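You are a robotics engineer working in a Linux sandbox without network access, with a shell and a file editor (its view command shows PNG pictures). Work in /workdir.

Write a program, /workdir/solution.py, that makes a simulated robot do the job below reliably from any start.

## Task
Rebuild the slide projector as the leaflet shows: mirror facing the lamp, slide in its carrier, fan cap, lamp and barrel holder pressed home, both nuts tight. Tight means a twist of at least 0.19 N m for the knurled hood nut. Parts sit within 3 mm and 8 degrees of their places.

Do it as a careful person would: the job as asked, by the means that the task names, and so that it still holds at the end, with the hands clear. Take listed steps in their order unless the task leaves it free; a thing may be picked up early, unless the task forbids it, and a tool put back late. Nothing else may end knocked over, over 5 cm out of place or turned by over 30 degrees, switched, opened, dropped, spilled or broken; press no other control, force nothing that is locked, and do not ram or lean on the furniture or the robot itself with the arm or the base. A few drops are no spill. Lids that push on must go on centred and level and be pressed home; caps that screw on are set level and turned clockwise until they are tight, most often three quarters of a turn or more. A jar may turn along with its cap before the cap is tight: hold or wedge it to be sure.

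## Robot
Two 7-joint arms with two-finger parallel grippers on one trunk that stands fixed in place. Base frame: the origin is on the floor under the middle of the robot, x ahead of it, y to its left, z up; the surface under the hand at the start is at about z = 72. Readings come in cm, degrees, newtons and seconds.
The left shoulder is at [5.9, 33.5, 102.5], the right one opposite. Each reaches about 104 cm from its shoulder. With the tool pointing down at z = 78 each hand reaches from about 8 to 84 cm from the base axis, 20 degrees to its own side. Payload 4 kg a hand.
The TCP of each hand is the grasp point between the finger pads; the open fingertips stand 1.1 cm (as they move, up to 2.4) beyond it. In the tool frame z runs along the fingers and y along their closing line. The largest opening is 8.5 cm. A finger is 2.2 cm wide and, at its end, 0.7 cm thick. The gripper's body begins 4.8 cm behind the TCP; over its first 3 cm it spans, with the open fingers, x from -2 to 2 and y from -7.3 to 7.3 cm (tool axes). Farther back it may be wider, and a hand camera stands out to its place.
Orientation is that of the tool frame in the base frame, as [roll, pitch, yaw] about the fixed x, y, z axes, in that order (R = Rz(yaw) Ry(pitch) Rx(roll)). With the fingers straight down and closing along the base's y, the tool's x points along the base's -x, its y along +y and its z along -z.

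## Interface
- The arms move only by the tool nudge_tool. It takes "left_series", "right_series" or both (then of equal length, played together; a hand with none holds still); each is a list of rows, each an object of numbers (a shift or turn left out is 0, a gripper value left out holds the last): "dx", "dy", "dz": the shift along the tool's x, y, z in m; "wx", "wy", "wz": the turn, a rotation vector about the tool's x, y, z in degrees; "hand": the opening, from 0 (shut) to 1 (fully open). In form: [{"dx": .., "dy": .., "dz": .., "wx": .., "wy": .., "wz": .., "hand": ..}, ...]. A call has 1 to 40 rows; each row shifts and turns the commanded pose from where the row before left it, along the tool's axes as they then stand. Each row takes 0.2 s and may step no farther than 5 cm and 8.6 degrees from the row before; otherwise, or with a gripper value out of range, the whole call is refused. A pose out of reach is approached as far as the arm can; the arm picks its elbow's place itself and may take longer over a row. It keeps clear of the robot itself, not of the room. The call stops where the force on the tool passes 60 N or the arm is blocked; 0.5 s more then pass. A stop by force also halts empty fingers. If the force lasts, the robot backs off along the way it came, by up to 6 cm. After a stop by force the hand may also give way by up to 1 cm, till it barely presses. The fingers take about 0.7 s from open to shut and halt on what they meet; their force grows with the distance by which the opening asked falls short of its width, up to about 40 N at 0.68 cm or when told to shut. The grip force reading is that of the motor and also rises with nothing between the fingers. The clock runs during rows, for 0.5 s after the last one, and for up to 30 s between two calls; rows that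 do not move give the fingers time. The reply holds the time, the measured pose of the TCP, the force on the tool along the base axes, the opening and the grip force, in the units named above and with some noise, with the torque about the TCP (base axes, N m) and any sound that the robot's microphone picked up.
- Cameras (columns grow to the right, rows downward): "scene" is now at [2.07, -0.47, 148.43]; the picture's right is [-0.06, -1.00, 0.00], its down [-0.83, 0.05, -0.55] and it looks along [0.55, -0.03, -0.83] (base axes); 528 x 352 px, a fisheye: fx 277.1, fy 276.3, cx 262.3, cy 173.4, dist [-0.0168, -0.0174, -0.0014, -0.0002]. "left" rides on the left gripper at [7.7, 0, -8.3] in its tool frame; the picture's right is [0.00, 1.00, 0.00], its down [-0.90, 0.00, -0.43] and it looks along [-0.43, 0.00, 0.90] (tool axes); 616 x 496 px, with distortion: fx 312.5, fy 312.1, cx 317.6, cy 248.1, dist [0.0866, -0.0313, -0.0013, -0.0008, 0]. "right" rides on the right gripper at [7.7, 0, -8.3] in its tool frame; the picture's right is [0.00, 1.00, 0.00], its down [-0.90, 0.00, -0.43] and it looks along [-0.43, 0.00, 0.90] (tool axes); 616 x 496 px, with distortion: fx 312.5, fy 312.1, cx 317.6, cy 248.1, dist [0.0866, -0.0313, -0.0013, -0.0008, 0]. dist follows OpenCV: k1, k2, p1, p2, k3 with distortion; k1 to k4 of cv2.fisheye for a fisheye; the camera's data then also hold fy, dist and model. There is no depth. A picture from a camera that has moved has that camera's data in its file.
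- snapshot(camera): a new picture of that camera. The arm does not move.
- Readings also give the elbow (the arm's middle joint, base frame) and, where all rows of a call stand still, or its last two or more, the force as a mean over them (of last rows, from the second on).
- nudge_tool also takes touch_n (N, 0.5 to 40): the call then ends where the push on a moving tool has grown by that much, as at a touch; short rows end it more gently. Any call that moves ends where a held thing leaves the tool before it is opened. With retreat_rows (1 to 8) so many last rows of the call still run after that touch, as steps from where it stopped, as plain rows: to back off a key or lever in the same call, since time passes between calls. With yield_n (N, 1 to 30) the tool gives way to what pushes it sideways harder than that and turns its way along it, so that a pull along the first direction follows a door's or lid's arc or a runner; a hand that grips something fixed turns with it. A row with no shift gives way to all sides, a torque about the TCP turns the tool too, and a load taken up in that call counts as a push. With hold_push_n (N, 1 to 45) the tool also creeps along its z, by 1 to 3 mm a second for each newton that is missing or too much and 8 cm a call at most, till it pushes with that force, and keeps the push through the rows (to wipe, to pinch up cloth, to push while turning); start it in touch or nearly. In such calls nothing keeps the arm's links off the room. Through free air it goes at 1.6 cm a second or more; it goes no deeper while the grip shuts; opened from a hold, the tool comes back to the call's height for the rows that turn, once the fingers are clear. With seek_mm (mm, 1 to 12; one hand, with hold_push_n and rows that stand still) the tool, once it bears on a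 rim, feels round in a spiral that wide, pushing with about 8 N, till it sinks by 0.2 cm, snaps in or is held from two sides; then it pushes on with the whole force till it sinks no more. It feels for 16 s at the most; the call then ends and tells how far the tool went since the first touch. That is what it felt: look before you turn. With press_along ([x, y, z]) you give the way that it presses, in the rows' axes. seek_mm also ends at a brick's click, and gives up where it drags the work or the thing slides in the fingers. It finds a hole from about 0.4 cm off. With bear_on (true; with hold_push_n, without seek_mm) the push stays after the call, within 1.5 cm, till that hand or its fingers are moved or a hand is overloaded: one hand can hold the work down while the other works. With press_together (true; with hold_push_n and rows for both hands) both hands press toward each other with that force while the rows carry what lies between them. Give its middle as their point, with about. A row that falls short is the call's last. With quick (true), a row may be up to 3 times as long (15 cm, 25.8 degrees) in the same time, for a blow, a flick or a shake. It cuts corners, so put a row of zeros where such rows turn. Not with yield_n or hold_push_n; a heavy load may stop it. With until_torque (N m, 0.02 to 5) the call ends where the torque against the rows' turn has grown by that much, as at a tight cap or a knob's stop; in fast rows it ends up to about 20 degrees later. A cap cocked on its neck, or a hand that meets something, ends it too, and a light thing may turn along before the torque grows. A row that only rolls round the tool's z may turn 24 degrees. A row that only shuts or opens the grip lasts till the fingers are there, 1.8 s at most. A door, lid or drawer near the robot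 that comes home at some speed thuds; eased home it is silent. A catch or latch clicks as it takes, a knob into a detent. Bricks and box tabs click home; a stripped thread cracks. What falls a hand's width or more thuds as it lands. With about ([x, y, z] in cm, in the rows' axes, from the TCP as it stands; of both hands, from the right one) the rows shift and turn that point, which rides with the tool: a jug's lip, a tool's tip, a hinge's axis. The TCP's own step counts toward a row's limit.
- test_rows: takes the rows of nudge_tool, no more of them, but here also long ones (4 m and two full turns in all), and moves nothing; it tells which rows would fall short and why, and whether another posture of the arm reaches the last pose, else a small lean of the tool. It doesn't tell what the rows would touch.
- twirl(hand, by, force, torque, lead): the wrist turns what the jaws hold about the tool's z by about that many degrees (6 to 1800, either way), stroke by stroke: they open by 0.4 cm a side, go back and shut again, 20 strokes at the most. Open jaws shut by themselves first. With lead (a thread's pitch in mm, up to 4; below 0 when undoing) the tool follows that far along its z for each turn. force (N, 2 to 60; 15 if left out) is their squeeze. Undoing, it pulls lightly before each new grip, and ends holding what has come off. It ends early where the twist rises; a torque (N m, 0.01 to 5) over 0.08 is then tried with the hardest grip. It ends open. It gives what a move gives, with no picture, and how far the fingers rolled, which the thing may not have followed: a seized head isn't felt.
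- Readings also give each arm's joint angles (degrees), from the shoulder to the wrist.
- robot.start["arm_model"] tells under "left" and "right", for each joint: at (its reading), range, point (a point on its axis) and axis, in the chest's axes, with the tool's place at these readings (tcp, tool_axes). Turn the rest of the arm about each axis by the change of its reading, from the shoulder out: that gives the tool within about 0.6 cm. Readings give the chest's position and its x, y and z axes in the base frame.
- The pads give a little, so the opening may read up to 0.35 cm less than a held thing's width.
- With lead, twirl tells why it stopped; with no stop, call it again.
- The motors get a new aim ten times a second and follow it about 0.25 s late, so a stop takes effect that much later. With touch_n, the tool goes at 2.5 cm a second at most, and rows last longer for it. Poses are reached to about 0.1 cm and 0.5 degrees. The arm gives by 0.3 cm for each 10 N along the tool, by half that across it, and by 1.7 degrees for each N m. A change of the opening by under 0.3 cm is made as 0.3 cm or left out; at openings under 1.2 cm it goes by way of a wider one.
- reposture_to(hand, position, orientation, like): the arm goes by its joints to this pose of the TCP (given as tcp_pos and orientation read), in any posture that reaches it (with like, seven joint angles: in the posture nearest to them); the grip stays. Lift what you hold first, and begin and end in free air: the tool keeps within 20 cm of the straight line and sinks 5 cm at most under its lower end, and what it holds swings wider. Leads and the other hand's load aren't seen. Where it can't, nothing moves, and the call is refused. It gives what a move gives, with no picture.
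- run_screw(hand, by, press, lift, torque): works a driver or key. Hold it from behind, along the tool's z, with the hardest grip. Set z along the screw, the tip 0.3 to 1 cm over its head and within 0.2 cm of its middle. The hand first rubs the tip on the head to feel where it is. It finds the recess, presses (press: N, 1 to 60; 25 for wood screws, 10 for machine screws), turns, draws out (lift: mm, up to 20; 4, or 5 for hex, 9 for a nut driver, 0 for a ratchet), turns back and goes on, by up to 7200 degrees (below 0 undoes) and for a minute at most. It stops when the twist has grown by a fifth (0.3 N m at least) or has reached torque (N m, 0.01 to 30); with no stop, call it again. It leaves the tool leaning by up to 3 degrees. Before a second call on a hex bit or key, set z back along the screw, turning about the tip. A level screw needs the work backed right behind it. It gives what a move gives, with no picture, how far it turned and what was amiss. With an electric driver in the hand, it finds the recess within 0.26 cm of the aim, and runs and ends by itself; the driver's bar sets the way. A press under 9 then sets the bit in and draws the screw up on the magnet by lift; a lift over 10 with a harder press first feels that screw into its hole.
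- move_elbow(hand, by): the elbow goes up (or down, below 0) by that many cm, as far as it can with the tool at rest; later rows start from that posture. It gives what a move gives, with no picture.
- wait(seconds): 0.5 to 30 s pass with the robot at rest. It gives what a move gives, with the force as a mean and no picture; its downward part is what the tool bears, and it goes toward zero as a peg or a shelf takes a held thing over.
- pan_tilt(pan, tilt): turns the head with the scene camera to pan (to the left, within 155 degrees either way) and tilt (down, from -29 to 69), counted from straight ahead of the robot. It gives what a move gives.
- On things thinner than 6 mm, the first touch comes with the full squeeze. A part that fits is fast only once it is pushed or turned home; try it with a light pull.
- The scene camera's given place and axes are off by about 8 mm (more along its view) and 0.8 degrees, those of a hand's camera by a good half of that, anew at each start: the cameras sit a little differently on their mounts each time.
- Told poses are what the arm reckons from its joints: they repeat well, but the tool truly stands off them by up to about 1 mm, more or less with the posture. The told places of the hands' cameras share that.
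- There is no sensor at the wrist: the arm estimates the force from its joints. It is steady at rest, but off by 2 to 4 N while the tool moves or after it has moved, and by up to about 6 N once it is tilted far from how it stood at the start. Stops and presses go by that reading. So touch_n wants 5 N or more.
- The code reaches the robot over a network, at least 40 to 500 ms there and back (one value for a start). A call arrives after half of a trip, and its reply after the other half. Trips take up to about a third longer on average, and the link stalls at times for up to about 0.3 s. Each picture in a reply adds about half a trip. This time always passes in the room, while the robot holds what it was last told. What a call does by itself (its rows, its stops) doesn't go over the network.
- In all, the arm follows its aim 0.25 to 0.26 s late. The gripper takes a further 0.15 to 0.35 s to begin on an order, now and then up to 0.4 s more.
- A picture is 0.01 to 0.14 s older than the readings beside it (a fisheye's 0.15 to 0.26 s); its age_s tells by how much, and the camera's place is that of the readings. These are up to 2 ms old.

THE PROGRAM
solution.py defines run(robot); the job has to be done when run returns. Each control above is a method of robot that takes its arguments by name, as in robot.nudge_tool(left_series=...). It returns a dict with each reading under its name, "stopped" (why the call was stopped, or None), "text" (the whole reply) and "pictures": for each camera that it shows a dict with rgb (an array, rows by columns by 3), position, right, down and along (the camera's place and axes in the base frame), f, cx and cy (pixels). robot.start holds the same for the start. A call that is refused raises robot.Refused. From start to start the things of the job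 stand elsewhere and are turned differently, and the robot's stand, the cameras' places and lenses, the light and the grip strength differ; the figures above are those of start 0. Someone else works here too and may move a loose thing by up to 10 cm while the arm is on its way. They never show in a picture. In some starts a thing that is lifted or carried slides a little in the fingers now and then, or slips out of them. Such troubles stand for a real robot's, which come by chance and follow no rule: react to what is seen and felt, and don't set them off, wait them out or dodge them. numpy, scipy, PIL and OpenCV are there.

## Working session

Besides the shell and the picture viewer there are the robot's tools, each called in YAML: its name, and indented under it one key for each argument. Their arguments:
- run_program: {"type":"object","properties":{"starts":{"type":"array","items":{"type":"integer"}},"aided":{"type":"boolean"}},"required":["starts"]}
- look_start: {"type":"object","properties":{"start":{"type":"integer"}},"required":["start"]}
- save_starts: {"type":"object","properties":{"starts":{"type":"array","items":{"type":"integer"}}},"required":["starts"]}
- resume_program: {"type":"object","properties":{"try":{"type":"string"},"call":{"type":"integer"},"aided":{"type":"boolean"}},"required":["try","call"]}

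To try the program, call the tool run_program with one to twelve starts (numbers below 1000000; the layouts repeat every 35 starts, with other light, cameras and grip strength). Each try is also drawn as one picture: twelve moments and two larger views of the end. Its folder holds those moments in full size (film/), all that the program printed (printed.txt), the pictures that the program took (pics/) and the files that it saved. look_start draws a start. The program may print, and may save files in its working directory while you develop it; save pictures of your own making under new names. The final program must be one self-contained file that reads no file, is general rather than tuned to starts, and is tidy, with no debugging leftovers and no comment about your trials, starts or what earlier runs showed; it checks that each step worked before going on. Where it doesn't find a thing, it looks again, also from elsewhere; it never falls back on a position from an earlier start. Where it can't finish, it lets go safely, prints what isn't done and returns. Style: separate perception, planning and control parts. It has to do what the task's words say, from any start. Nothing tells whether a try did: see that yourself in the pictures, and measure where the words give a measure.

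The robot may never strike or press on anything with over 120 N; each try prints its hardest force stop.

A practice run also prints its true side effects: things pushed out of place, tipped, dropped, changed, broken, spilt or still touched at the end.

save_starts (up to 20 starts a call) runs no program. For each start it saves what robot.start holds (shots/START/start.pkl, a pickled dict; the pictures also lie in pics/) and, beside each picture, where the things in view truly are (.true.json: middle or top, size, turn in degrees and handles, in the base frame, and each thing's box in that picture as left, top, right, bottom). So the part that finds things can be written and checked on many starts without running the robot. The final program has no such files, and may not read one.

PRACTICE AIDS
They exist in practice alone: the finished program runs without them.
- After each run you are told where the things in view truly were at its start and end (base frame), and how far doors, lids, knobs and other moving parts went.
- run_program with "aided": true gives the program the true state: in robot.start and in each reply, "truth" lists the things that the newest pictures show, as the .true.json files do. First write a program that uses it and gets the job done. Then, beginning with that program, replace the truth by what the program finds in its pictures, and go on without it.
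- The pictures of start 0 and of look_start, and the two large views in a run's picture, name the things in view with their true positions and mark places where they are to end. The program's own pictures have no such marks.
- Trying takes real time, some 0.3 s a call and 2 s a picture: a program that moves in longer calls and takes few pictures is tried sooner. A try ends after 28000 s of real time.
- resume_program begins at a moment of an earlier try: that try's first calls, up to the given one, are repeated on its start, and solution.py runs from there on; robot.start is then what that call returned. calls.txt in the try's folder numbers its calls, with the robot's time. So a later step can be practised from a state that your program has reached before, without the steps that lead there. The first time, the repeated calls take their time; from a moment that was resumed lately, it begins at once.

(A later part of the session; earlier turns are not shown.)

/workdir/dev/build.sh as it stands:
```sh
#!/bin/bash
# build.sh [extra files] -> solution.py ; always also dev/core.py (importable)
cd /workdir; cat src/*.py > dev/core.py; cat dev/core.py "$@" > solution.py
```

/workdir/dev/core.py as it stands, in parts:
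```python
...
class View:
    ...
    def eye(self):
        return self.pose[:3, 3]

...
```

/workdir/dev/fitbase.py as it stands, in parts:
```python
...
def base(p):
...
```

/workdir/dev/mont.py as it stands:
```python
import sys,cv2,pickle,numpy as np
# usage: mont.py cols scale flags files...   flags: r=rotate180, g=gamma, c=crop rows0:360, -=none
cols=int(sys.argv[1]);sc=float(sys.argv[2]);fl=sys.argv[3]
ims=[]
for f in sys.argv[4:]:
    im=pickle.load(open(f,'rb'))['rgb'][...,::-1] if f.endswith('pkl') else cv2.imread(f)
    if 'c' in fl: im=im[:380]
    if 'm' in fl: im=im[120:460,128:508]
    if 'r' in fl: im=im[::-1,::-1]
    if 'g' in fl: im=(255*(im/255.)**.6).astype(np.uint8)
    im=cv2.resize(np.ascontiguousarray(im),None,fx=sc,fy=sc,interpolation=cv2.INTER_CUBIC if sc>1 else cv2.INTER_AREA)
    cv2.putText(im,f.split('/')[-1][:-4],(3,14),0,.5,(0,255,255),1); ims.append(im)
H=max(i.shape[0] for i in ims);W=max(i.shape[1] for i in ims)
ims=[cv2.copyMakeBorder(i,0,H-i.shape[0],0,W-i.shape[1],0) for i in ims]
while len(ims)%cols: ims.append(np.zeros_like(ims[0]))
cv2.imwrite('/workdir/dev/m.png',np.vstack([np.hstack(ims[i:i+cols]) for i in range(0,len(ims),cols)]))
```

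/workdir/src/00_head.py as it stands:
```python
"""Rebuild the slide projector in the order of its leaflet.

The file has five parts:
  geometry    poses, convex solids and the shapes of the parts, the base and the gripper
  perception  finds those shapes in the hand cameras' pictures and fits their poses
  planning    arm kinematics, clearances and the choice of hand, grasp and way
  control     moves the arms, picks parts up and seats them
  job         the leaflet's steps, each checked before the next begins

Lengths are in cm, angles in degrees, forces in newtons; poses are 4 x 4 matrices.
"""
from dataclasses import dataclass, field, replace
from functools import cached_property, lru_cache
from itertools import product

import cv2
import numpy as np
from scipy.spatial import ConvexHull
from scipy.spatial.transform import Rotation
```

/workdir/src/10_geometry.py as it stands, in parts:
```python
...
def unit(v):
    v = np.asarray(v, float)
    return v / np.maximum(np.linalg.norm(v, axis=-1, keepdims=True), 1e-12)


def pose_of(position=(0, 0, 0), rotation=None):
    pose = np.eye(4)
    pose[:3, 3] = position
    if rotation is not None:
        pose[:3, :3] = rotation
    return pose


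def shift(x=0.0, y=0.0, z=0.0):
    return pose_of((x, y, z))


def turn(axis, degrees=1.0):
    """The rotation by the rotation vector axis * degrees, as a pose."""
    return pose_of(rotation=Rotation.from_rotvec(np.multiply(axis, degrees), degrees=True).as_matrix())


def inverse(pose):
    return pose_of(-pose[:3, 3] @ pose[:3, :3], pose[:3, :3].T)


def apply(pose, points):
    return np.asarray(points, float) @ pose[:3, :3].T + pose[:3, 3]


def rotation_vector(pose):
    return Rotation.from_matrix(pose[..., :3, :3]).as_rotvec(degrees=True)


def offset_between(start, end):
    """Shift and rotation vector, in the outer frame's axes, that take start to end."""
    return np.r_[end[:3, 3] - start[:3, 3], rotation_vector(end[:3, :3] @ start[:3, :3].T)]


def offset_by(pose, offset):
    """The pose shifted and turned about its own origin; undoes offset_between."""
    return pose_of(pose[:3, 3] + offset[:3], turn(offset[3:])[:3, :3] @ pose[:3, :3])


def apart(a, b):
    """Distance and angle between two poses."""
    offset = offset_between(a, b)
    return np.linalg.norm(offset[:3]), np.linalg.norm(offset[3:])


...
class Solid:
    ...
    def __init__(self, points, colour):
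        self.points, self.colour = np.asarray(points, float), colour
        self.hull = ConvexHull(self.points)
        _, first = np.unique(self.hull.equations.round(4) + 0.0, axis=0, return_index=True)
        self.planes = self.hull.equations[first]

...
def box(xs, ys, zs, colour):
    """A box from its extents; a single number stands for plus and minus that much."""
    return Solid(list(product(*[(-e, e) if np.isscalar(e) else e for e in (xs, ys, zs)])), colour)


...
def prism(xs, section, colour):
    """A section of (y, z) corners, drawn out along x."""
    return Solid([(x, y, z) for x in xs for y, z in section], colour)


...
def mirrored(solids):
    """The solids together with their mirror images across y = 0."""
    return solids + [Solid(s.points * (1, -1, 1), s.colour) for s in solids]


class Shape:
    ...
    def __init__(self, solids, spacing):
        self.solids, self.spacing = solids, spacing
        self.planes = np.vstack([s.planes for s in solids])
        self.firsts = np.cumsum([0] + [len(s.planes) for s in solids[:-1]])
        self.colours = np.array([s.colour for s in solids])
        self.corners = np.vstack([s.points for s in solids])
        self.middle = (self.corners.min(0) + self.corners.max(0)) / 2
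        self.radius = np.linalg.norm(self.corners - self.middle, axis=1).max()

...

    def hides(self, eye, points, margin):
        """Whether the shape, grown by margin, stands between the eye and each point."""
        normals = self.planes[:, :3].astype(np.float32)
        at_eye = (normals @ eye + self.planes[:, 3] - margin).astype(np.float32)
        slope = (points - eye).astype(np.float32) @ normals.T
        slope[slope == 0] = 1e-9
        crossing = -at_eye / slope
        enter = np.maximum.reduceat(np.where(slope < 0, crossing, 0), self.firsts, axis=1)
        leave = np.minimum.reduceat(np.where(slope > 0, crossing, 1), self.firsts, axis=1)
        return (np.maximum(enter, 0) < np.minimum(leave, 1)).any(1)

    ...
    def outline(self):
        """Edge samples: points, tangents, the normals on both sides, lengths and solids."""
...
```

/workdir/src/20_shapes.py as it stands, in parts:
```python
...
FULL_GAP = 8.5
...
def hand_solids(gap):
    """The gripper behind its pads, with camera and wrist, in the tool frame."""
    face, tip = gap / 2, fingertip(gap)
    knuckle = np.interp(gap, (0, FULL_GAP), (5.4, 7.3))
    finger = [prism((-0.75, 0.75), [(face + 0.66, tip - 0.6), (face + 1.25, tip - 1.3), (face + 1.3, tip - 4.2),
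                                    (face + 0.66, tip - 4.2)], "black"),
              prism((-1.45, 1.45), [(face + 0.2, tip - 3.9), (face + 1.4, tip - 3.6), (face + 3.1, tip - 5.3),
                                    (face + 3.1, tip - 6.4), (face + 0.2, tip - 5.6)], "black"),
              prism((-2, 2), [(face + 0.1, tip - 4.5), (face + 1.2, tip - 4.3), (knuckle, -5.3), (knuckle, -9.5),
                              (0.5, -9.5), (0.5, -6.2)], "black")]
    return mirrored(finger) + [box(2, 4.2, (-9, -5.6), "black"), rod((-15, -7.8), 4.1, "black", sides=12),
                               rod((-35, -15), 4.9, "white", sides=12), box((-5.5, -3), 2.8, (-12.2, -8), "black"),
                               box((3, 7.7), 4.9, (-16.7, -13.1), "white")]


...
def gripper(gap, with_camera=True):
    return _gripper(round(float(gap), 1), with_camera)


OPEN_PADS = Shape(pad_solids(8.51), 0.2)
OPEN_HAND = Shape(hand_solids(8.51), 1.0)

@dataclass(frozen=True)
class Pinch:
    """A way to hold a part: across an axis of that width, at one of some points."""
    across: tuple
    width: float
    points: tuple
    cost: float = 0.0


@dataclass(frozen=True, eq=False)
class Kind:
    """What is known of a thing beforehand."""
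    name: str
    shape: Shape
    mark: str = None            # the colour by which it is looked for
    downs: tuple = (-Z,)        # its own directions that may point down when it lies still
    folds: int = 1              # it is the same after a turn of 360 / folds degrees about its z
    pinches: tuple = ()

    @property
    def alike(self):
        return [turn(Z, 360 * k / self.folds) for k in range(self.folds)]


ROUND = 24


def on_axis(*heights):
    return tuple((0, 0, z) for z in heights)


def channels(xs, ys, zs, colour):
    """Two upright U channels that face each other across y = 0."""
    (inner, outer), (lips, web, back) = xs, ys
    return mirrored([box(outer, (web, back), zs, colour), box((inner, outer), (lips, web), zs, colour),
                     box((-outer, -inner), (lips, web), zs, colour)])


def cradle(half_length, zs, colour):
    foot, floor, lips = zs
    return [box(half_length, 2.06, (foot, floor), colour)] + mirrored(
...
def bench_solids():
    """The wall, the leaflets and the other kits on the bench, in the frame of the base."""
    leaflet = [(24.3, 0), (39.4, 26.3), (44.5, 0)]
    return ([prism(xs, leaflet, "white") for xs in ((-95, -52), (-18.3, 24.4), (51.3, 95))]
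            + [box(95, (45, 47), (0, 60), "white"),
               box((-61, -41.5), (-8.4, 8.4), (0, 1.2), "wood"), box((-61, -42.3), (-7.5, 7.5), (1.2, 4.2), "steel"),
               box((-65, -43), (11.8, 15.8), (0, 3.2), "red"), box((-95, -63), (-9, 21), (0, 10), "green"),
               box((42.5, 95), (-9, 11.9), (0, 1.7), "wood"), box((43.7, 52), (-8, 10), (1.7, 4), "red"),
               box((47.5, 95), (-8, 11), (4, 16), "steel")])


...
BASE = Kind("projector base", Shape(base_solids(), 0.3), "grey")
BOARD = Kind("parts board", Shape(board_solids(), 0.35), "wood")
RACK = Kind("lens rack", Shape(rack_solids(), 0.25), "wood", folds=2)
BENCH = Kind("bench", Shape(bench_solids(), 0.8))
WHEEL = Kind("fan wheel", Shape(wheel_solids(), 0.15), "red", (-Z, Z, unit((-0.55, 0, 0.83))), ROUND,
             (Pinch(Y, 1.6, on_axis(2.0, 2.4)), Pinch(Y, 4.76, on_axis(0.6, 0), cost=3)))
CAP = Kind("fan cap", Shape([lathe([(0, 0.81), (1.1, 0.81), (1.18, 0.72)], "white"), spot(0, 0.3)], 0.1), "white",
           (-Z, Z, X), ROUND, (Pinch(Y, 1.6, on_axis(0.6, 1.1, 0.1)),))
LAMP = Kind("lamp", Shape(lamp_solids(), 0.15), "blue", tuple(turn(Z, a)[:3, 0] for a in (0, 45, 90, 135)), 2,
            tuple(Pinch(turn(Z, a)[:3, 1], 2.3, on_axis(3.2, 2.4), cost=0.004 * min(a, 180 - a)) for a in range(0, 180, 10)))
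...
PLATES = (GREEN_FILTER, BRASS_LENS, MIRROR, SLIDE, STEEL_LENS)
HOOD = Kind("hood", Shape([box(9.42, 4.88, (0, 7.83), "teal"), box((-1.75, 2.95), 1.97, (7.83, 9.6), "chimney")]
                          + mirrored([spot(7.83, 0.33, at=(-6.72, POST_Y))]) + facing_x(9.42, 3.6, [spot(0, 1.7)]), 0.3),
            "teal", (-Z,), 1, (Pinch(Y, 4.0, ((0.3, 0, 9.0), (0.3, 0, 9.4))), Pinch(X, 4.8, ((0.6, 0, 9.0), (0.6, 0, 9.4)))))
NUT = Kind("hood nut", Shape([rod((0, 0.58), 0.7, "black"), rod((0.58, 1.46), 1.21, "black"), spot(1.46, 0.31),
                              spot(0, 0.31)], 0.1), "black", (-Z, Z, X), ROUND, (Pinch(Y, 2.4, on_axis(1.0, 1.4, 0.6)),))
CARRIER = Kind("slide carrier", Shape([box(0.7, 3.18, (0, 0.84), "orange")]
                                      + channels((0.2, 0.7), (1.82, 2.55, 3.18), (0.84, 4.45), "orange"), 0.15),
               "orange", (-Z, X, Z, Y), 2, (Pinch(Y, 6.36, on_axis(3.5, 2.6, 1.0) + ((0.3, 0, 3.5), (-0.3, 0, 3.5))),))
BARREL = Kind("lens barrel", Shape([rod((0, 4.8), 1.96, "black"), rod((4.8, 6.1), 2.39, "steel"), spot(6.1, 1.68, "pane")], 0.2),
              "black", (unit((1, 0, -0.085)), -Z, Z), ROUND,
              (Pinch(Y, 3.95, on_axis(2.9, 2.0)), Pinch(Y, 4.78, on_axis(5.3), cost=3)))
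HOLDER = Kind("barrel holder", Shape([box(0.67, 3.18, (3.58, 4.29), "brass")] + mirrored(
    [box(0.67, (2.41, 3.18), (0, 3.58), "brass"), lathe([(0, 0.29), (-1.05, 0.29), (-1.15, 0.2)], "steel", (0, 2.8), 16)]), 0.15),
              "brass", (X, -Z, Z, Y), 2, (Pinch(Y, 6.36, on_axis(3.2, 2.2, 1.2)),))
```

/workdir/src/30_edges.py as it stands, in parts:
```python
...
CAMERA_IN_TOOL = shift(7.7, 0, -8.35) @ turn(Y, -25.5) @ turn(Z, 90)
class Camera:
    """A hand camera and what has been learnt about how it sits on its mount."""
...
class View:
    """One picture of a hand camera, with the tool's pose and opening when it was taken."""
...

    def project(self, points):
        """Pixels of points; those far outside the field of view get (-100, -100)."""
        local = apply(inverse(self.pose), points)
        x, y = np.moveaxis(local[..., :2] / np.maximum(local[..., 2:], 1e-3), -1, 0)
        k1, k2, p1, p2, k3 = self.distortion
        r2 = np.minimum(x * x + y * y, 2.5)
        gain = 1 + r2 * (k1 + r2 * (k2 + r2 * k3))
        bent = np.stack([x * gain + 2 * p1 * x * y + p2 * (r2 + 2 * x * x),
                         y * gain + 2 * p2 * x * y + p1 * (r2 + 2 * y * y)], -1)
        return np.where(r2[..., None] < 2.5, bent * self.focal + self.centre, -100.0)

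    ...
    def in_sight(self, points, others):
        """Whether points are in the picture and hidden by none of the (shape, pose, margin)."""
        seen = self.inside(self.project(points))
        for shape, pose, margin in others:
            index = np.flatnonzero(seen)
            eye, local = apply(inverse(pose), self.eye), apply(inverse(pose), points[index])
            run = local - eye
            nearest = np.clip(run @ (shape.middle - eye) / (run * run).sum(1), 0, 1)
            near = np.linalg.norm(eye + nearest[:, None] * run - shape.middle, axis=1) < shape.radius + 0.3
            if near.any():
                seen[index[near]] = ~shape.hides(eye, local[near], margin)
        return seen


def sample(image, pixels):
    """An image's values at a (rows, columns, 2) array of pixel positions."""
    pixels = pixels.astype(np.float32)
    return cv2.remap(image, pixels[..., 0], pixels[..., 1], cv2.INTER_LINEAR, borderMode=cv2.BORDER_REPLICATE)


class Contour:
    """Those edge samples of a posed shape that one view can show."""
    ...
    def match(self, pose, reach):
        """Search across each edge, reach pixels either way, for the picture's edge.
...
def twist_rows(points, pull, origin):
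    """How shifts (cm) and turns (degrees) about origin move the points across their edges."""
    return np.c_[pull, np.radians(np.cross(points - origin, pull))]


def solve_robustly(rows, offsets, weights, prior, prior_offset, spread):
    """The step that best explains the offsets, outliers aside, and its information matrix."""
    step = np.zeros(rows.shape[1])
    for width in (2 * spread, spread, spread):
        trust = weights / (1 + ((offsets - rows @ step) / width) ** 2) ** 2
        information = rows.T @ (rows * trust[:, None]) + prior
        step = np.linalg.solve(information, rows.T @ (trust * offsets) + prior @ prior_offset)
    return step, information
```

View /workdir/dev/m.png

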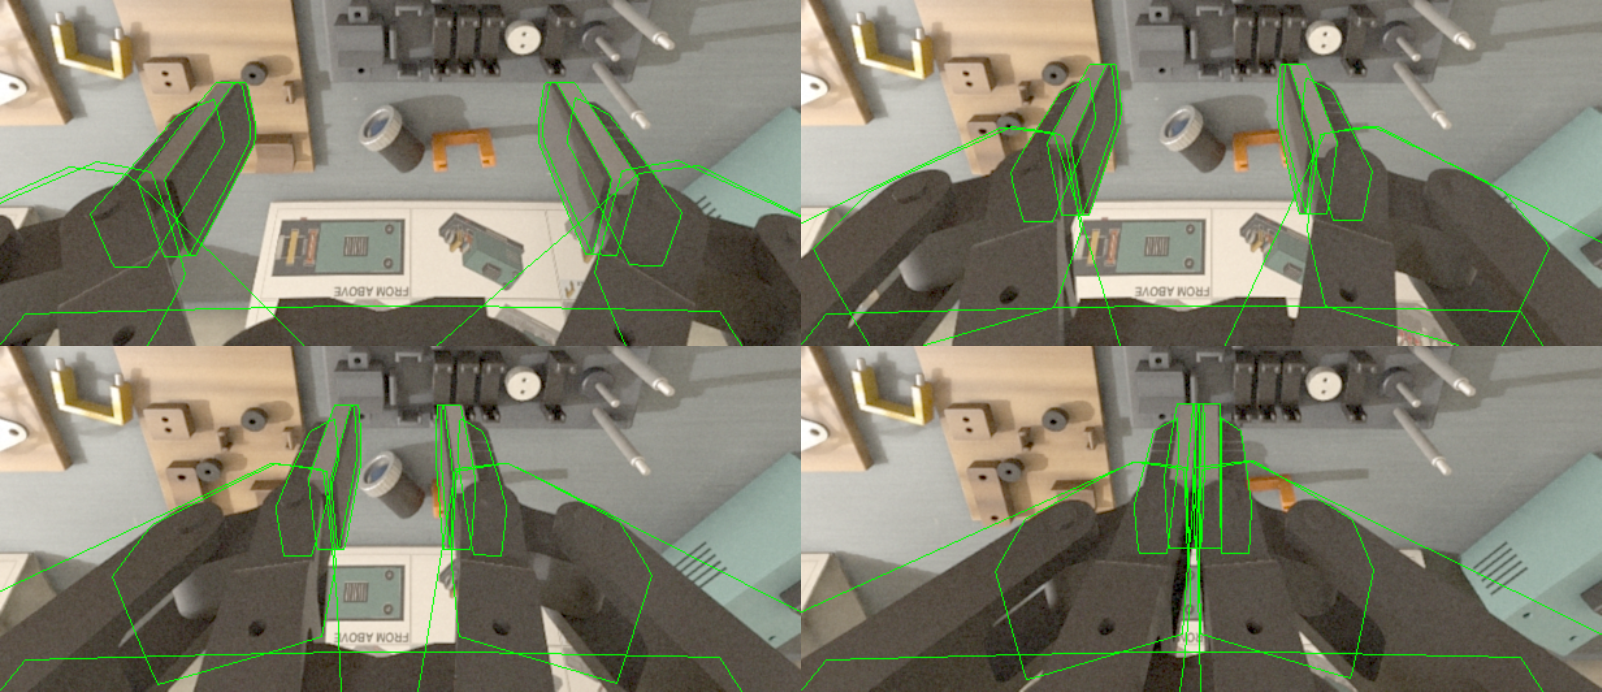

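```bash
cd /workdir; python3 - <<'E'
s=open('src/20_shapes.py').read()
a=s.index("              prism((-1.45, 1.45)");b=s.index("    return mirrored(finger)")
s=s[:a]+'''              prism((-0.9, 0.9), [(face + 0.1, tip - 3.8), (face + 1.35, tip - 3.6), (face + 2.8, tip - 5.2),
                                  (face + 2.8, tip - 6.2), (face + 0.1, tip - 5.6)], "black"),
              prism((-1.45, 1.45), [(face + 1.7, tip - 4.9), (face + 2.8, tip - 4.7), (knuckle, -6.2), (knuckle, -9.5),
                                    (face + 1.7, -9.5)], "black"),
              prism((-2, 2), [(face, tip - 5.7), (face + 1.2, tip - 5.4), (3.2, -8.5), (0.5, -8.5), (0.5, -6.8)], "black")]
'''+s[b:]
s=s.replace("box(2, 4.2, (-9, -5.6)","box(2, 4.2, (-9, -5.2)")
open('src/20_shapes.py','w').write(s)
E
cat > src/50_kinematics.py <<'E'


# ======================================================================================
# Planning: arm kinematics
# ======================================================================================

ARM_ROLLS = np.array([-25.0, 0, -50, 25, -75, -100])      # values of the third joint that are tried


def rotations(axis, degrees):
    """Rotation matrices about one axis for an array of angles."""
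    cross = np.cross(np.eye(3), axis)
    angles = np.radians(degrees)[..., None, None]
    return np.eye(3) + np.sin(angles) * cross + (1 - np.cos(angles)) * (cross @ cross)


def wrapped(degrees):
    return (degrees + 180) % 360 - 180


class Kinematics:
    """An arm with a shoulder, an elbow and a ball wrist, built from the robot's own model."""

    def __init__(self, model, chest):
        self.limits = np.array(model["range"], float)
        self.axes, self.points = unit(model["axis"]) @ chest[:3, :3].T, apply(chest, model["point"])
        self.tool = chest @ pose_of(model["tcp"], Rotation.from_matrix(np.transpose(model["tool_axes"])).as_matrix())
        links = self.links(-np.array([model["at"]], float))[0]
        self.axes = np.einsum("jab,jb->ja", links[:, :3, :3], self.axes)
        self.points = np.einsum("jab,jb->ja", links[:, :3, :3], self.points) + links[:, :3, 3]
        self.tool = links[6] @ self.tool
        self.wrist_in_tool = apply(inverse(self.tool), self.points[5])

    def links(self, joints):
        """How far the link after each joint has moved from where it is at zero angles."""
        links = np.tile(np.eye(4), joints.shape + (1, 1))
        for j in range(joints.shape[1]):
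            links[:, j, :3, :3] = rotations(self.axes[j], joints[:, j])
            links[:, j, :3, 3] = self.points[j] - links[:, j, :3, :3] @ self.points[j]
            if j:
                links[:, j] = links[:, j - 1] @ links[:, j]
        return links

    def forward(self, joints):
        return self.links(np.atleast_2d(joints))[:, 6] @ self.tool

    def place_wrists(self, wrists, rolls):
        """The first four joints that bring the wrist to these points, and the miss."""
        away = wrists - self.points[1]
        bend = 2 * np.degrees(np.arccos(np.clip(np.linalg.norm(away, axis=1) / 74, 0, 0.99)))
        slope = np.degrees(np.arctan2(np.hypot(away[:, 0], away[:, 1]), away[:, 2]))
        heading = np.degrees(np.arctan2(away[:, 1], away[:, 0])) * self.axes[0, 2]
        joints = np.c_[heading, slope - 0.43 * bend * np.cos(np.radians(rolls)), rolls, bend]
        for _ in range(9):
            links = self.links(joints)
            turns = links[:, :, :3, :3]
            reached = turns[:, 3] @ self.points[5] + links[:, 3, :3, 3]
            levers = reached[:, None] - np.einsum("njab,jb->nja", turns, self.points[:4]) - links[:, :, :3, 3]
            motion = np.radians(np.cross(np.einsum("njab,jb->nja", turns, self.axes[:4]), levers))[:, (0, 1, 3)]
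            miss = wrists - reached
            step = np.linalg.solve(motion @ motion.transpose(0, 2, 1) + 1e-4 * np.eye(3), motion @ miss[..., None])
            joints[:, (0, 1, 3)] += np.clip(step[..., 0], -20, 20)
        return joints, np.linalg.norm(miss, axis=1)

    def solve(self, poses):
        """For each pose the handiest joint angles and their cost, infinite where out of reach."""
        poses = np.repeat(np.reshape(poses, (-1, 4, 4)), len(ARM_ROLLS), 0)
        wrists = poses[:, :3, :3] @ self.wrist_in_tool + poses[:, :3, 3]
        arm, miss = self.place_wrists(wrists, np.resize(ARM_ROLLS, len(poses)))
        rest = self.links(arm)[:, 3, :3, :3].transpose(0, 2, 1) @ poses[:, :3, :3] @ self.tool[:3, :3].T
        basis = np.column_stack([np.cross(self.axes[5], self.axes[4]), self.axes[5], self.axes[4]])
        m = basis.T @ rest @ basis
        wrist = np.degrees([np.arctan2(m[:, 1, 2], m[:, 0, 2]), np.arccos(np.clip(m[:, 2, 2], -1, 1)),
                            np.arctan2(m[:, 2, 1], -m[:, 2, 0]) * np.sign(self.axes[6] @ self.axes[4])]).T
        joints = wrapped(np.c_[arm, wrist])
        margins = np.minimum(joints - self.limits[:, 0], self.limits[:, 1] - joints)
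        margins[:, 5] = np.minimum(margins[:, 5], joints[:, 5] - 8)
        costs = (((joints[:, 2] - ARM_ROLLS[0]) / 60) ** 2 + (np.maximum(22 - margins, 0) ** 2).sum(1) / 150
                 + (joints[:, 4] / 110) ** 2 + (joints[:, 6] / 220) ** 2)
        costs[(miss > 0.05) | (margins.min(1) < 4) | (wrists[:, 0] < 20)] = np.inf
        costs, joints = costs.reshape(-1, len(ARM_ROLLS)), joints.reshape(-1, len(ARM_ROLLS), 7)
        rows, best = np.arange(len(costs)), costs.argmin(1)
        return joints[rows, best], costs[rows, best]
E
cat > dev/t.py <<'E'
from dimfit import *
import time
s=pickle.load(open('../shots/0/start.pkl','rb'))
chest=pose_of(s['chest position'],np.transpose(s['chest axes']))
K={h:Kinematics(s['arm_model'][h],chest) for h in('left','right')}
print(K['right'].axes.round(3),K['right'].points.round(2),K['right'].wrist_in_tool.round(2))
E=[]
for f in sorted(glob.glob('../runs/007_start0/*.pkl')+glob.glob('../runs/008_start0/*.pkl')):
    d=pickle.load(open(f,'rb'))['last'];h='left' if f.split('/')[-1][0]=='l' else 'right'
    T=pose_of(d[h+'_tcp_pos'],Rotation.from_euler('xyz',d[h+'_orientation'],degrees=True).as_matrix())
    e=apart(K[h].forward(np.array(d[h+'_joint angles']))[0],T);q,c=K[h].solve(T);E.append(e+apart(K[h].forward(q)[0],T)+(c[0],))
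E=np.array(E);print(E[:,:2].max(0),E[np.isfinite(E[:,4])].max(0),np.isinf(E[:,4]).sum(),len(E))
t=time.time();K[h].solve([T]*100);print(time.time()-t);t=time.time();K[h].solve([T]);print(time.time()-t)
import collections
print({(tuple(np.round(pickle.load(open(f'../shots/{i}/start.pkl','rb'))['chest position'],0))) for i in range(35)})
for i in range(0,35,5):
    s=pickle.load(open(f'../shots/{i}/start.pkl','rb'));print(s['left_tcp_pos'],s['right_tcp_pos'],s['left_orientation'],s['right_joint angles'])
E
dev/build.sh; cd dev; time python3 t.py
```

```text
[[ 0.  0.  1.]
 [-0.  1. -0.]
 [ 0. -0. -1.]
 [ 0.  1.  0.]
 [ 0.  0. -1.]
 [ 0.  1.  0.]
 [ 0.  0. -1.]] [[  6.01 -32.99  89.64]
 [  6.01 -33.53 102.48]
 [  6.01 -34.16 123.52]
 [  6.   -33.53 144.56]
 [  6.   -32.9  165.4 ]
 [  5.99 -32.87 176.  ]
 [  6.   -32.86 192.75]] [ 1.000e-02  2.000e-02 -3.095e+01]
[0.10756989 0.15772415] [0.10756989 0.15772415 0.0558249  0.01476132 3.27095145] 5 59
0.012145519256591797
0.0018126964569091797
{(np.float64(0.0), np.float64(0.0), np.float64(102.0)), (np.float64(-0.0), np.float64(-0.0), np.float64(103.0))}
[49.67, 22.1, 103.98] [52.69, -13.28, 99.7] [180.0, 0.0, 180.0] [4.7, 32.6, -31.4, 76.0, 16.9, 75.9, 143.9]
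[55.32, 39.35, 99.52] [45.49, -6.77, 104.8] [180.0, 0.0, -180.0] [24.1, 23.9, -14.7, 76.6, 6.0, 80.2, 141.4]
[46.54, 42.07, 106.34] [45.91, -2.01, 97.81] [179.9, 0.1, -179.9] [31.9, 30.3, -9.6, 79.0, 5.1, 71.3, 138.2]
[50.8, 36.87, 103.58] [44.77, -10.35, 105.7] [179.9, 0.1, 180.0] [14.3, 21.2, -23.4, 80.1, 8.3, 80.4, 142.3]
[49.58, 22.31, 100.68] [52.32, -14.65, 100.57] [180.0, 0.1, -179.9] [0.7, 32.0, -35.8, 76.8, 18.6, 77.0, 143.6]
[48.06, 25.31, 106.89] [49.11, -23.29, 100.95] [-180.0, 0.0, 180.0] [-25.1, 32.2, -61.4, 87.5, 28.7, 77.4, 141.1]
[50.8, 19.31, 97.61] [42.39, -17.76, 106.56] [-180.0, 0.1, -179.9] [-12.3, 17.0, -46.7, 88.4, 12.5, 79.9, 144.7]
real	0m0.623s
user	0m0.650s
sys	0m0.135s
```

```bash
cd /workdir; python3 - <<'E'
s=open('src/20_shapes.py').read()
s=s.replace('''    """The wall, the leaflets and the other kits on the bench, in the frame of the base."""''','''    """The top, the wall, the leaflets and the other kits on the bench, in the frame of the base."""''')
s=s.replace('''+ [box(95, (45, 47), (0, 60), "white"),''','''+ [box(95, (-60, 47), (-9, 0), "table"), box(95, (45, 55), (0, 60), "white"),''')
open('src/20_shapes.py','w').write(s)
s=open('src/30_edges.py').read()
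s=s.replace('''        for shape, pose, margin in others:''','''        for shape, pose, margin in others:''')
s=s.replace('''    def project(self, points):''','''    @property
    def fingers(self):
        """The hand as something that hides other things."""
        return gripper(self.gap, with_camera=False), self.tool, 0.06

    def from_tool(self):
        """The same view with the tool's frame for the world's."""
        view = copy(self)
        view.tool = np.eye(4)
        return view

    def project(self, points):''')
s+='''

@dataclass
class Fit:
    pose: np.ndarray
    support: float          # the share of the expected edges that the pictures show
    seen: float             # the length of the expected edges, in pixels


def fit_edges(shape, pose, views, spread, reaches, others=(), expected=None):
    """Move a shape till its edges lie on those of the views.

    The spread tells how far, in six directions, it may be from the expected pose;
    the reaches are the search widths in pixels, one for each round.
    """
    to_middle = shift(*shape.middle)
    centred, prior = pose @ to_middle, np.diag(1 / np.square(spread, dtype=float))
    anchor = centred if expected is None else expected @ to_middle
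    outlined, support, seen = None, 0.0, 0.0
    for reach in reaches:
        if outlined is None or np.any(np.greater(apart(outlined, pose), (0.6, 3))):
            contours = [Contour(view, shape, pose, [view.fingers, *others]) for view in views]
            contours, outlined = [contour for contour in contours if len(contour.points) > 3], pose
        if not contours:
            return Fit(pose, 0.0, 0.0)
        points, pull, offsets, weights = map(np.concatenate, zip(*[contour.match(pose, reach) for contour in contours]))
        lengths = np.concatenate([contour.lengths for contour in contours])
        rows = twist_rows(points, pull, centred[:3, 3])
        step = solve_robustly(rows, offsets, weights * lengths / 4, prior, offset_between(centred, anchor), reach)
        centred = offset_by(centred, step)
        pose, seen = centred @ inverse(to_middle), lengths.sum()
        support = (lengths * np.minimum(2 * weights, 1) * np.exp(-0.5 * ((offsets - rows @ step) / 0.8) ** 2)).sum() / seen
    return Fit(pose, support, seen)


def find_pads(views):
    """Shift the camera on its mount till the open pads lie where its pictures show them."""
    view = views[0].from_tool()
    tone = np.median([v.tone.mean(2) for v in views], 0).astype(np.float32)
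    contour = Contour(view, OPEN_PADS, view.tool, [(OPEN_HAND, view.tool, 0)])
    points, tangents = contour.points[contour.silhouette], contour.tangents[contour.silhouette]
    across = unit(view.project(points + 0.01 * tangents) - view.project(points))[:, ::-1] * (2, -2)
    shifts = np.array(list(product(np.arange(-1.6, 1.61, 0.12), repeat=3)))
    scores = []
    for some in np.array_split(shifts, 10):
        pixels = view.project(points - some[:, None])
        scores.append(np.sqrt(abs(sample(tone, pixels + across) - sample(tone, pixels - across))).mean(1))
    view.camera.mount = shift(*shifts[np.concatenate(scores).argmax()]) @ view.camera.mount
    calibrate(views, None, (6, 5, 4, 3, 2))


def calibrate(views, base_pose, reaches):
    """Fit one camera's mount to the open pads and, if its pose is given, to the base."""
    camera = views[0].camera
    prior = np.diag(1 / np.square([0.5, 0.5, 0.5, 0.4, 0.4, 0.4, 1, 1, 1, 0.1, 0.1, 3]))
    for reach in reaches:
        blocks = []
        for view in views:
            sights = [(OPEN_PADS, view.tool, [(OPEN_HAND, view.tool, 0)])]
            if base_pose is not None:
                sights.append((BASE.shape, base_pose, [view.fingers]))
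            for shape, pose, others in sights:
                contour = Contour(view, shape, pose, others)
                if len(contour.points) > 3:
                    points, pull, offsets, weights = contour.match(pose, reach)
                    by_mount = -twist_rows(apply(inverse(view.tool), points), pull @ view.tool[:3, :3], camera.mount[:3, 3])
                    by_base = twist_rows(points, pull, pose[:3, 3]) * (shape is BASE.shape)
                    blocks.append(np.c_[by_mount, by_base, offsets, weights * contour.lengths / 4])
        table = np.vstack(blocks)
        back = np.r_[offset_between(camera.mount, CAMERA_IN_TOOL), np.zeros(6)]
        step = solve_robustly(table[:, :12], table[:, 12], table[:, 13], prior, back, reach)
        camera.mount = offset_by(camera.mount, step[:6])
        base_pose = None if base_pose is None else offset_by(base_pose, step[6:])
    return base_pose
'''
s=s.replace('''prior_offset, spread):
    """The step that best explains the offsets, outliers aside, and its information matrix."""
    step = np.zeros(rows.shape[1])''','''prior_offset, reach):
    """The step that best explains the offsets, outliers aside."""
    step, spread = np.zeros(rows.shape[1]), max(0.6, reach / 3)''').replace("    return step, information","    return step")
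open('src/30_edges.py','w').write(s)
s=open('src/00_head.py').read()
s=s.replace("from dataclasses","from copy import copy\nfrom dataclasses")
open('src/00_head.py','w').write(s)
E
cat > src/45_world.py <<'E'


# ======================================================================================
# Perception: what is believed about the bench
# ======================================================================================

@dataclass(eq=False)
class Thing:
    """One thing on the bench; it has no pose while it is unseen or in a hand."""
    kind: Kind
    pose: np.ndarray = None
    seat: np.ndarray = None         # its pose in the frame of the base once it is built in

    @property
    def middle(self):
        return apply(self.pose, self.kind.shape.middle)


class World:
    def __init__(self):
        self.level = 72.0
        self.bench, self.base, self.board, self.rack = map(Thing, (BENCH, BASE, BOARD, RACK))
        self.parts = [Thing(kind) for kind in (HOOD, *PLATES, WHEEL, CARRIER, HOLDER, LAMP, BARREL, CAP, NUT, NUT)]

    def known(self, without=()):
        return [thing for thing in (self.base, self.board, self.rack, *self.parts)
                if thing.pose is not None and thing not in without]

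    def screens(self, without=()):
        """The known things, as they hide others."""
        return [(thing.kind.shape, thing.pose, -0.03) for thing in self.known(without)]

    def move_base(self, pose):
        self.base.pose = pose
        for part in self.parts:
            if part.seat is not None:
                part.pose = pose @ part.seat
E
cat > src/55_ways.py <<'E'


# ======================================================================================
# Planning: clearances, ways and viewpoints
# ======================================================================================

SMALL_MOVE = 35         # joint travel up to which the tool goes in a straight line


class Obstacles:
    """The bench and the known things, less some, for judging clearances."""

    def __init__(self, world, without=()):
        self.level, self.bench = world.level, world.bench.pose
        clouds = [apply(thing.pose, thing.kind.shape.cloud) for thing in world.known(without)]
        if self.bench is not None:
            clouds.append(apply(self.bench, BENCH.shape.outline[0]))
        self.points = np.vstack(clouds + [np.zeros((1, 3))])

    def clearance(self, shape, pose, enough):
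        """The gap between a posed shape and all else, counted up to enough."""
        corners = apply(pose, shape.corners)
        least = min(enough, corners[:, 2].min() - self.level)
        if self.bench is not None:
            least = min(least, BENCH.shape.distance(apply(inverse(self.bench), corners)).min())
        near = self.points[self.points[:, 2] > corners[:, 2].min() - enough]
        return min(least, shape.gap_to(apply(inverse(pose), near), enough))


def between(start, end, shares):
    offset = offset_between(start, end)
    return [offset_by(start, offset * share) for share in shares]


def raised(pose, height):
    return shift(z=height) @ pose


def leg_clearance(kinematics, obstacles, body, start, end, enough):
    """The least clearance on the way between two (pose, joints) stops."""
    if abs(end[1] - start[1]).max() <= SMALL_MOVE:
        distance, angle = apart(start[0], end[0])
        poses = between(start[0], end[0], np.linspace(0, 1, 2 + int(distance / 1.5 + angle / 8)))
    else:
        poses = kinematics.forward(np.linspace(start[1], end[1], 2 + int(abs(end[1] - start[1]).max() / 3)))
    least = enough
    for pose in poses:
        least = min(least, obstacles.clearance(body, pose, enough))
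        if least < 0:
            break
    return least


def plan_way(kinematics, obstacles, body, start, end):
    """The (pose, joints) stops that take the body to the end, over and round the obstacles."""
    def aloft(stop, z, inward):
        back = unit((kinematics.points[1] - stop[0][:3, 3]) * (1, 1, 0)) * inward
        pose = shift(*back[:2], z - stop[0][2, 3]) @ stop[0]
        joints, costs = kinematics.solve(pose)
        if apart(pose, stop[0])[0] < 0.5:
            return []
        return [(pose, joints[0])] if np.isfinite(costs[0]) else [None]

    wanted = 2.5
    at_ends = [obstacles.clearance(body, stop[0], wanted) - 0.15 for stop in (start, end)]
    top = max(start[0][2, 3], end[0][2, 3])
    detours = sorted(product((0, 4, 8, 13, 19), (0, 6, 14), (0, 6, 14)), key=sum)
    best, best_spare = [end], -np.inf
    for vias in [[]] + [aloft(start, top + rise, a) + aloft(end, top + rise, b) for rise, a, b in detours]:
        if any(via is None for via in vias):
            continue
        stops, spare = [start, *vias, end], 0
        for k, (a, b) in enumerate(zip(stops, stops[1:])):
            short = abs(b[1] - a[1]).max() <= SMALL_MOVE
            needed = min([1.2 if short else wanted - 0.2] + [at_ends[0]] * (short and k == 0) + [at_ends[1]] * (short and b is end))
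            spare = min(spare, leg_clearance(kinematics, obstacles, body, a, b, wanted) - needed)
            if spare <= best_spare:
                break
        if spare > best_spare:
            best, best_spare = stops[1:], spare
        if spare >= 0:
            break
    return best if best_spare > -1 else None


def viewing_pose(target, distance, heading, dip):
    """The tool's pose for a look at the target along a heading, dipping below level."""
    camera = turn(Z, heading) @ turn(Y, 90 + dip) @ turn(Z, 90) @ shift(z=-distance)
    return shift(*target) @ camera @ inverse(CAMERA_IN_TOOL)
E
python3 - <<'E'
s=open('/workdir/src/10_geometry.py').read()
s=s.replace('''    def hides(self''','''    def gap_to(self, points, enough):
        """The least distance of any of the points, counted up to enough."""
        points = points[(abs(points - self.middle) < self.half_size + enough).all(1)]
        for solid in self.solids:
            near = points[((points > solid.low - enough) & (points < solid.high + enough)).all(1)]
            if len(near):
                enough = min(enough, (near @ solid.planes[:, :3].T + solid.planes[:, 3]).max(1).min())
        return enough

    def hides(self''')
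s=s.replace('''        self.radius = np''','''        self.half_size = self.corners.max(0) - self.middle
        self.radius = np''')
s=s.replace('''        self.hull = ConvexHull(self.points)
''','''        self.low, self.high = self.points.min(0), self.points.max(0)
        self.hull = ConvexHull(self.points)
''')
s=s.replace("points > solid.low - enough) & (points < solid.high + enough)","points > solid.low - max(enough, 0)) & (points < solid.high + max(enough, 0))")
open('/workdir/src/10_geometry.py','w').write(s)
E
cat > src/70_arm.py <<'E'


# ======================================================================================
# Control: one arm
# ======================================================================================

class Setback(Exception):
    """Something did not go as planned; the step can be tried afresh."""


class Arm:
    """Turns poses into the robot's calls and keeps the latest readings."""

    def __init__(self, robot, side):
        self.robot, self.side, self.reply = robot, side, robot.start
        chest = pose_of(robot.start["chest position"], np.transpose(robot.start["chest axes"]))
        self.kinematics = Kinematics(robot.start["arm_model"][side], chest)
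        self.outward = np.sign(self.kinematics.points[1, 1])
        self.camera = Camera()
        self.aim = self.pose        # the commanded pose, to which rows add
        self.load = None            # the thing in the fingers
        self.hold = None            # its pose in the tool's frame

    def reading(self, name):
        return np.array(self.reply[f"{self.side}_{name}"], float)

    @property
    def pose(self):
        return pose_of(self.reading("tcp_pos"), Rotation.from_euler("xyz", self.reading("orientation"), degrees=True).as_matrix())

    @property
    def joints(self):
        return self.reading("joint angles")

    @property
    def gap(self):
        return float(self.reading("finger_gap"))

    @property
    def stopped(self):
        return self.reply.get("stopped")

    def call(self, control, aim, **arguments):
        """Run a control; the robot drops its commanded pose where it did not get there."""
        self.reply = getattr(self.robot, control)(**arguments)
        arrived = aim is not None and not self.stopped and np.all(np.less(apart(aim, self.pose), (0.35, 1.2)))
        self.aim = aim if arrived else self.pose
        return arrived

    def rows(self, rows, aim, **options):
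        return self.call("nudge_tool", aim, **{f"{self.side}_series": rows}, **options)

    def straight(self, pose, step=4.0, rest=0, gap=None, **options):
        """Go in a straight line, step cm a row, and rest for some rows; tells if it arrived."""
        distance, angle = apart(self.aim, pose)
        count = min(40 - rest, max(1, int(np.ceil(max(distance / step, angle / 7)))))
        poses = between(self.aim, pose, np.linspace(0, 1, count + 1))
        rows = []
        for before, after in zip(poses, poses[1:]):
            local = inverse(before) @ after
            rows.append(dict(zip(("dx", "dy", "dz", "wx", "wy", "wz"), map(float, (*local[:3, 3] / 100, *rotation_vector(local))))))
        if gap is not None:
            rows[0]["hand"] = float(np.clip(gap / FULL_GAP, 0, 1))
        return self.rows(rows + [{}] * rest, pose, **options)

    def go(self, pose, joints):
        """Go to a pose in free air: by a straight line if it is near, else by the joints."""
        if abs(joints - self.joints).max() <= SMALL_MOVE and self.straight(pose):
            return True
        if self.stopped:
            return False
        try:
            orientation = Rotation.from_matrix(pose[:3, :3]).as_euler("xyz", degrees=True)
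            return self.call("reposture_to", pose, hand=self.side, position=pose[:3, 3].tolist(),
                             orientation=orientation.tolist(), like=joints.tolist())
        except self.robot.Refused:
            return False

    def set_gap(self, gap):
        self.rows([{"hand": float(np.clip(gap / FULL_GAP, 0, 1))}], self.aim)

    def look(self):
        self.rows([{}], self.aim)
        return View(self.robot.snapshot(camera=self.side)["pictures"][self.side], self.camera, self.gap)
E
cat > dev/e3.py <<'E'
import pickle,time
def run(robot):
    arms=[Arm(robot,s) for s in('right','left')];w=World()
    tr={t['name']:t for t in robot.start['truth']}
    def shot(a,T,name):
        q,c=a.kinematics.solve(T)
        if not np.isfinite(c[0]): print(name,'no ik');return
        t0=a.reply['t'];ok=a.go(T,q[0]);e0=offset_between(T,a.pose);t1=a.reply['t']
        a.rows([{}],a.aim);o=robot.snapshot(camera=a.side);pickle.dump(dict(o['pictures'][a.side],truth=o.get('truth')),open(name+'.pkl','wb'))
        v=View(o['pictures'][a.side],a.camera,8.5)
        print(name,ok,round(t1-t0,1),e0.round(2),offset_between(T,v.tool).round(2),(a.joints-q[0]).round(0),a.stopped)
    bx,by=tr['projector base']['centre'][:2] if 'projector base' in tr else (59,-3)
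    def park(a):
        T=shift(36,a.outward*50,102)@turn(X,180);print('park',a.go(T,a.kinematics.solve(T)[0][0]))
    park(arms[1])
    for a in arms:
        s=a.outward;n=a.side[0]
        for k,(x,y,d) in enumerate([(45,36,92),(76,36,105),(72,10,105),(45,10,92)]): shot(a,viewing_pose((x,s*y,72),38,180,d),f'{n}s{k}')
        for k,(h,d) in enumerate([(90,60),(180,75),(270,60)]): shot(a,viewing_pose((bx,by,76),25,h,d),f'{n}c{k}')
        park(a)
E
dev/build.sh dev/e3.py
```

```text
(no output)
```

run_program:
  starts: [9]
  aided: true

```text
start 9: the program ran to its end; ended at 92 s after 45 calls; force stops 0; side effects: none; picture: runs/009_start9/film.png
truly, at the start (base frame, cm): lamp mirror middle [48.7, 31.7, 75.7], turned -112.0 degrees; brass-framed lens middle [45.2, 23.1, 75.7], turned -112.0 degrees; green heat filter middle [49.8, 34.6, 75.7], turned -112.0 degrees; steel-framed lens middle [46.4, 25.9, 75.7], turned -112.0 degrees; fan wheel middle [39.0, -28.3, 73.2], turned 140.0 degrees; slide carrier middle [80.0, -38.3, 74.3], turned 98.0 degrees; colour slide middle [47.5, 28.8, 75.7], turned -112.0 degrees; lens barrel middle [50.5, -23.1, 74.2], turned -120.0 degrees; lamp hood middle [71.9, 31.0, 76.9], turned -92.0 degrees; fan cap middle [56.2, -36.1, 72.6], turned 108.0 degrees; projector lamp middle [78.9, -4.8, 73.2], turned 40.0 degrees; barrel holder middle [83.2, -31.2, 72.7], turned 105.0 degrees; knurled hood nut middle [48.3, -7.2, 72.7], turned -167.0 degrees; knurled hood nut middle [72.2, -2.7, 72.7], turned -125.0 degrees; projector parts board middle [66.0, -24.2, 73.4], turned -90.0 degrees; projector base middle [59.3, 1.8, 77.9], turned -90.0 degrees
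truly, at the end (base frame, cm): lamp mirror middle [48.7, 31.7, 75.7], turned -112.0 degrees; brass-framed lens middle [45.2, 23.1, 75.7], turned -112.0 degrees; green heat filter middle [49.8, 34.6, 75.7], turned -112.0 degrees; steel-framed lens middle [46.4, 25.9, 75.7], turned -112.0 degrees; fan wheel middle [39.0, -28.3, 73.2], turned 140.0 degrees; slide carrier middle [80.0, -38.3, 74.3], turned 98.0 degrees; colour slide middle [47.5, 28.8, 75.7], turned -112.0 degrees; lens barrel middle [50.5, -23.1, 74.2], turned -120.0 degrees; lamp hood middle [71.9, 31.0, 76.9], turned -92.0 degrees; fan cap middle [56.2, -36.1, 72.6], turned 108.0 degrees; projector lamp middle [78.9, -4.8, 73.2], turned 40.0 degrees; barrel holder middle [83.2, -31.2, 72.7], turned 105.0 degrees; knurled hood nut middle [48.3, -7.2, 72.7], turned -167.0 degrees; knurled hood nut middle [72.2, -2.7, 72.7], turned -125.0 degrees; glass globe middle [56.2, -56.0, 78.8], turned -90.0 degrees; lock lever middle [54.0, 47.4, 74.1], turned -90.0 degrees
park True
rs0 True 14.1 [-0.02  0.02 -0.    0.09  0.2   0.25] [0.09 0.05 0.02 0.13 0.14 0.23] [-1.  0. -1. -0. -0.  0.  0.] None
rs1 True 5.2 [ 0.03  0.    0.01 -0.15  0.1  -0.13] [ 0.11  0.03  0.03 -0.09  0.04 -0.12] [ 2. -1.  4. -0. -3. -2.  2.] None
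rs2 True 3.2 [-0.02 -0.02  0.06 -0.08  0.2   0.04] [0.09 0.02 0.04 0.02 0.17 0.05] [ 1. -0.  1. -0. -2. -1.  1.] None
rs3 True 2.1 [-0.01 -0.04  0.04  0.09 -0.1  -0.05] [ 0.09  0.01  0.02  0.09 -0.08 -0.16] [ -9.   1. -11.  -0.   3.   1.  -2.] None
rc0 True 3.4 [ 0.02  0.01 -0.03 -0.2  -0.2  -0.02] [ 0.1   0.07  0.03 -0.13 -0.31  0.08] [ 1. -0.  1.  0. -1. -0.  1.] None
rc1 True 4.7 [-0.01 -0.01  0.01  0.2  -0.   -0.06] [ 0.06  0.03 -0.03  0.2  -0.08 -0.09] [-1.  0. -1.  0.  1.  0. -1.] None
rc2 True 5.6 [-0.01 -0.03  0.03  0.1   0.    0.  ] [ 0.03  0.01  0.01  0.17 -0.06  0.01] [-0. -0.  0.  0. -0. -0.  0.] None
park True
ls0 True 43.1 [-0.01 -0.01  0.03  0.09 -0.   -0.25] [ 0.01 -0.01 -0.14  0.08 -0.02 -0.23] [-2. -0. -1. -0. -1.  0.  1.] None
ls1 True 5.2 [ 0.05  0.02 -0.05  0.08  0.2  -0.04] [ 0.05  0.04 -0.18  0.13  0.1  -0.03] [ 2. -1.  4. -0. -4. -2.  3.] None
ls2 True 3.2 [-0.02  0.03 -0.03 -0.    0.1   0.1 ] [-0.   -0.02 -0.2   0.02  0.04  0.03] [ 0. -0.  1. -0. -1. -0.  1.] None
ls3 True 1.8 [-0.04  0.    0.01 -0.18 -0.2  -0.19] [-0.    0.01 -0.21 -0.08 -0.02 -0.13] [-10.   1. -12.  -0.   3.   1.  -2.] None
lc0 True 6.9 [ 0.02  0.04 -0.02 -0.1  -0.2   0.18] [-0.01  0.05 -0.15 -0.05 -0.31  0.17] [-0. -0. -1.  1.  1. -0. -1.] None
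lc1 True 5.5 [-0.02  0.    0.02  0.2   0.1  -0.16] [-0.03 -0.   -0.21  0.23  0.06 -0.16] [ 0.  0.  1. -0. -1.  0.  0.] None
lc2 True 4.6 [ 0.   -0.03 -0.04  0.3   0.2  -0.22] [-0.03 -0.04 -0.22  0.33  0.14 -0.24] [ 1. -0.  3. -1. -2.  0.  2.] None
park True
```

```bash
cd /workdir/dev; cat > t.py <<'E'
from dimfit import *
O=[];O2=[]
for i in range(35):
    s=pickle.load(open(f'../shots/{i}/start.pkl','rb'))
    chest=pose_of(s['chest position'],np.transpose(s['chest axes']))
    for h in('left','right'):
        T=pose_of(s[h+'_tcp_pos'],Rotation.from_euler('xyz',s[h+'_orientation'],degrees=True).as_matrix())
        m=s['arm_model'][h];T2=chest@pose_of(m['tcp'],Rotation.from_matrix(np.transpose(m['tool_axes'])).as_matrix())
        p=s['pictures'][h];C=pose_of(p['position'],np.c_[p['right'],p['down'],p['along']])
        O.append(np.r_[offset_between(CAMERA_IN_TOOL,inverse(T)@C),p['f'],p['cx'],p['cy'],p['dist'][0],p['rgb'].shape[:2]]);O2.append(offset_between(T,T2))
np.set_printoptions(suppress=True,linewidth=150)
O=np.array(O);print(O[:8].round(2));print(O.min(0).round(2),O.max(0).round(2),sep='\n');print(np.abs(O2).max(0));print(p['position'],p['right'],s['chest axes'])
E
python3 t.py; cd ..; python3 dev/mont.py 4 .7 g runs/009_start9/{rs0,rs1,rs2,rs3,ls0,ls1,ls2,rc0}.pkl
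```

```text
[[  0.    -0.04   0.13  -0.04   0.04  -0.02 312.5  317.6  248.1    0.09 496.   616.  ]
 [  0.05   0.03  -0.01  -0.02   0.1    0.02 312.5  317.6  248.1    0.09 496.   616.  ]
 [ -0.04   0.03   0.17   0.     0.01  -0.14 312.5  317.6  248.1    0.09 496.   616.  ]
 [  0.    -0.11   0.     0.03   0.02  -0.1  312.5  317.6  248.1    0.09 496.   616.  ]
 [ -0.01   0.02   0.16   0.01   0.03   0.03 312.5  317.6  248.1    0.09 496.   616.  ]
 [ -0.03  -0.03   0.02   0.03  -0.06   0.04 312.5  317.6  248.1    0.09 496.   616.  ]
 [  0.01  -0.03   0.15  -0.11   0.04   0.01 312.5  317.6  248.1    0.09 496.   616.  ]
 [ -0.06   0.09   0.01  -0.07   0.07   0.03 312.5  317.6  248.1    0.09 496.   616.  ]]
[ -0.32  -0.11  -0.04  -0.19  -0.1   -0.15 312.5  317.6  248.1    0.09 496.   616.  ]
[  0.11   0.11   0.73   0.09   0.15   0.08 312.5  317.6  248.1    0.09 496.   616.  ]
[0.044136   0.060508   0.05       0.04838459 0.0515616  0.04852114]
[ 41.79 -22.49 112.11] [0.0002 1.     0.0012] [[1.0, 0.0004, 0.0], [-0.0004, 1.0, 0.0], [0.0, 0.0, 1.0]]
```

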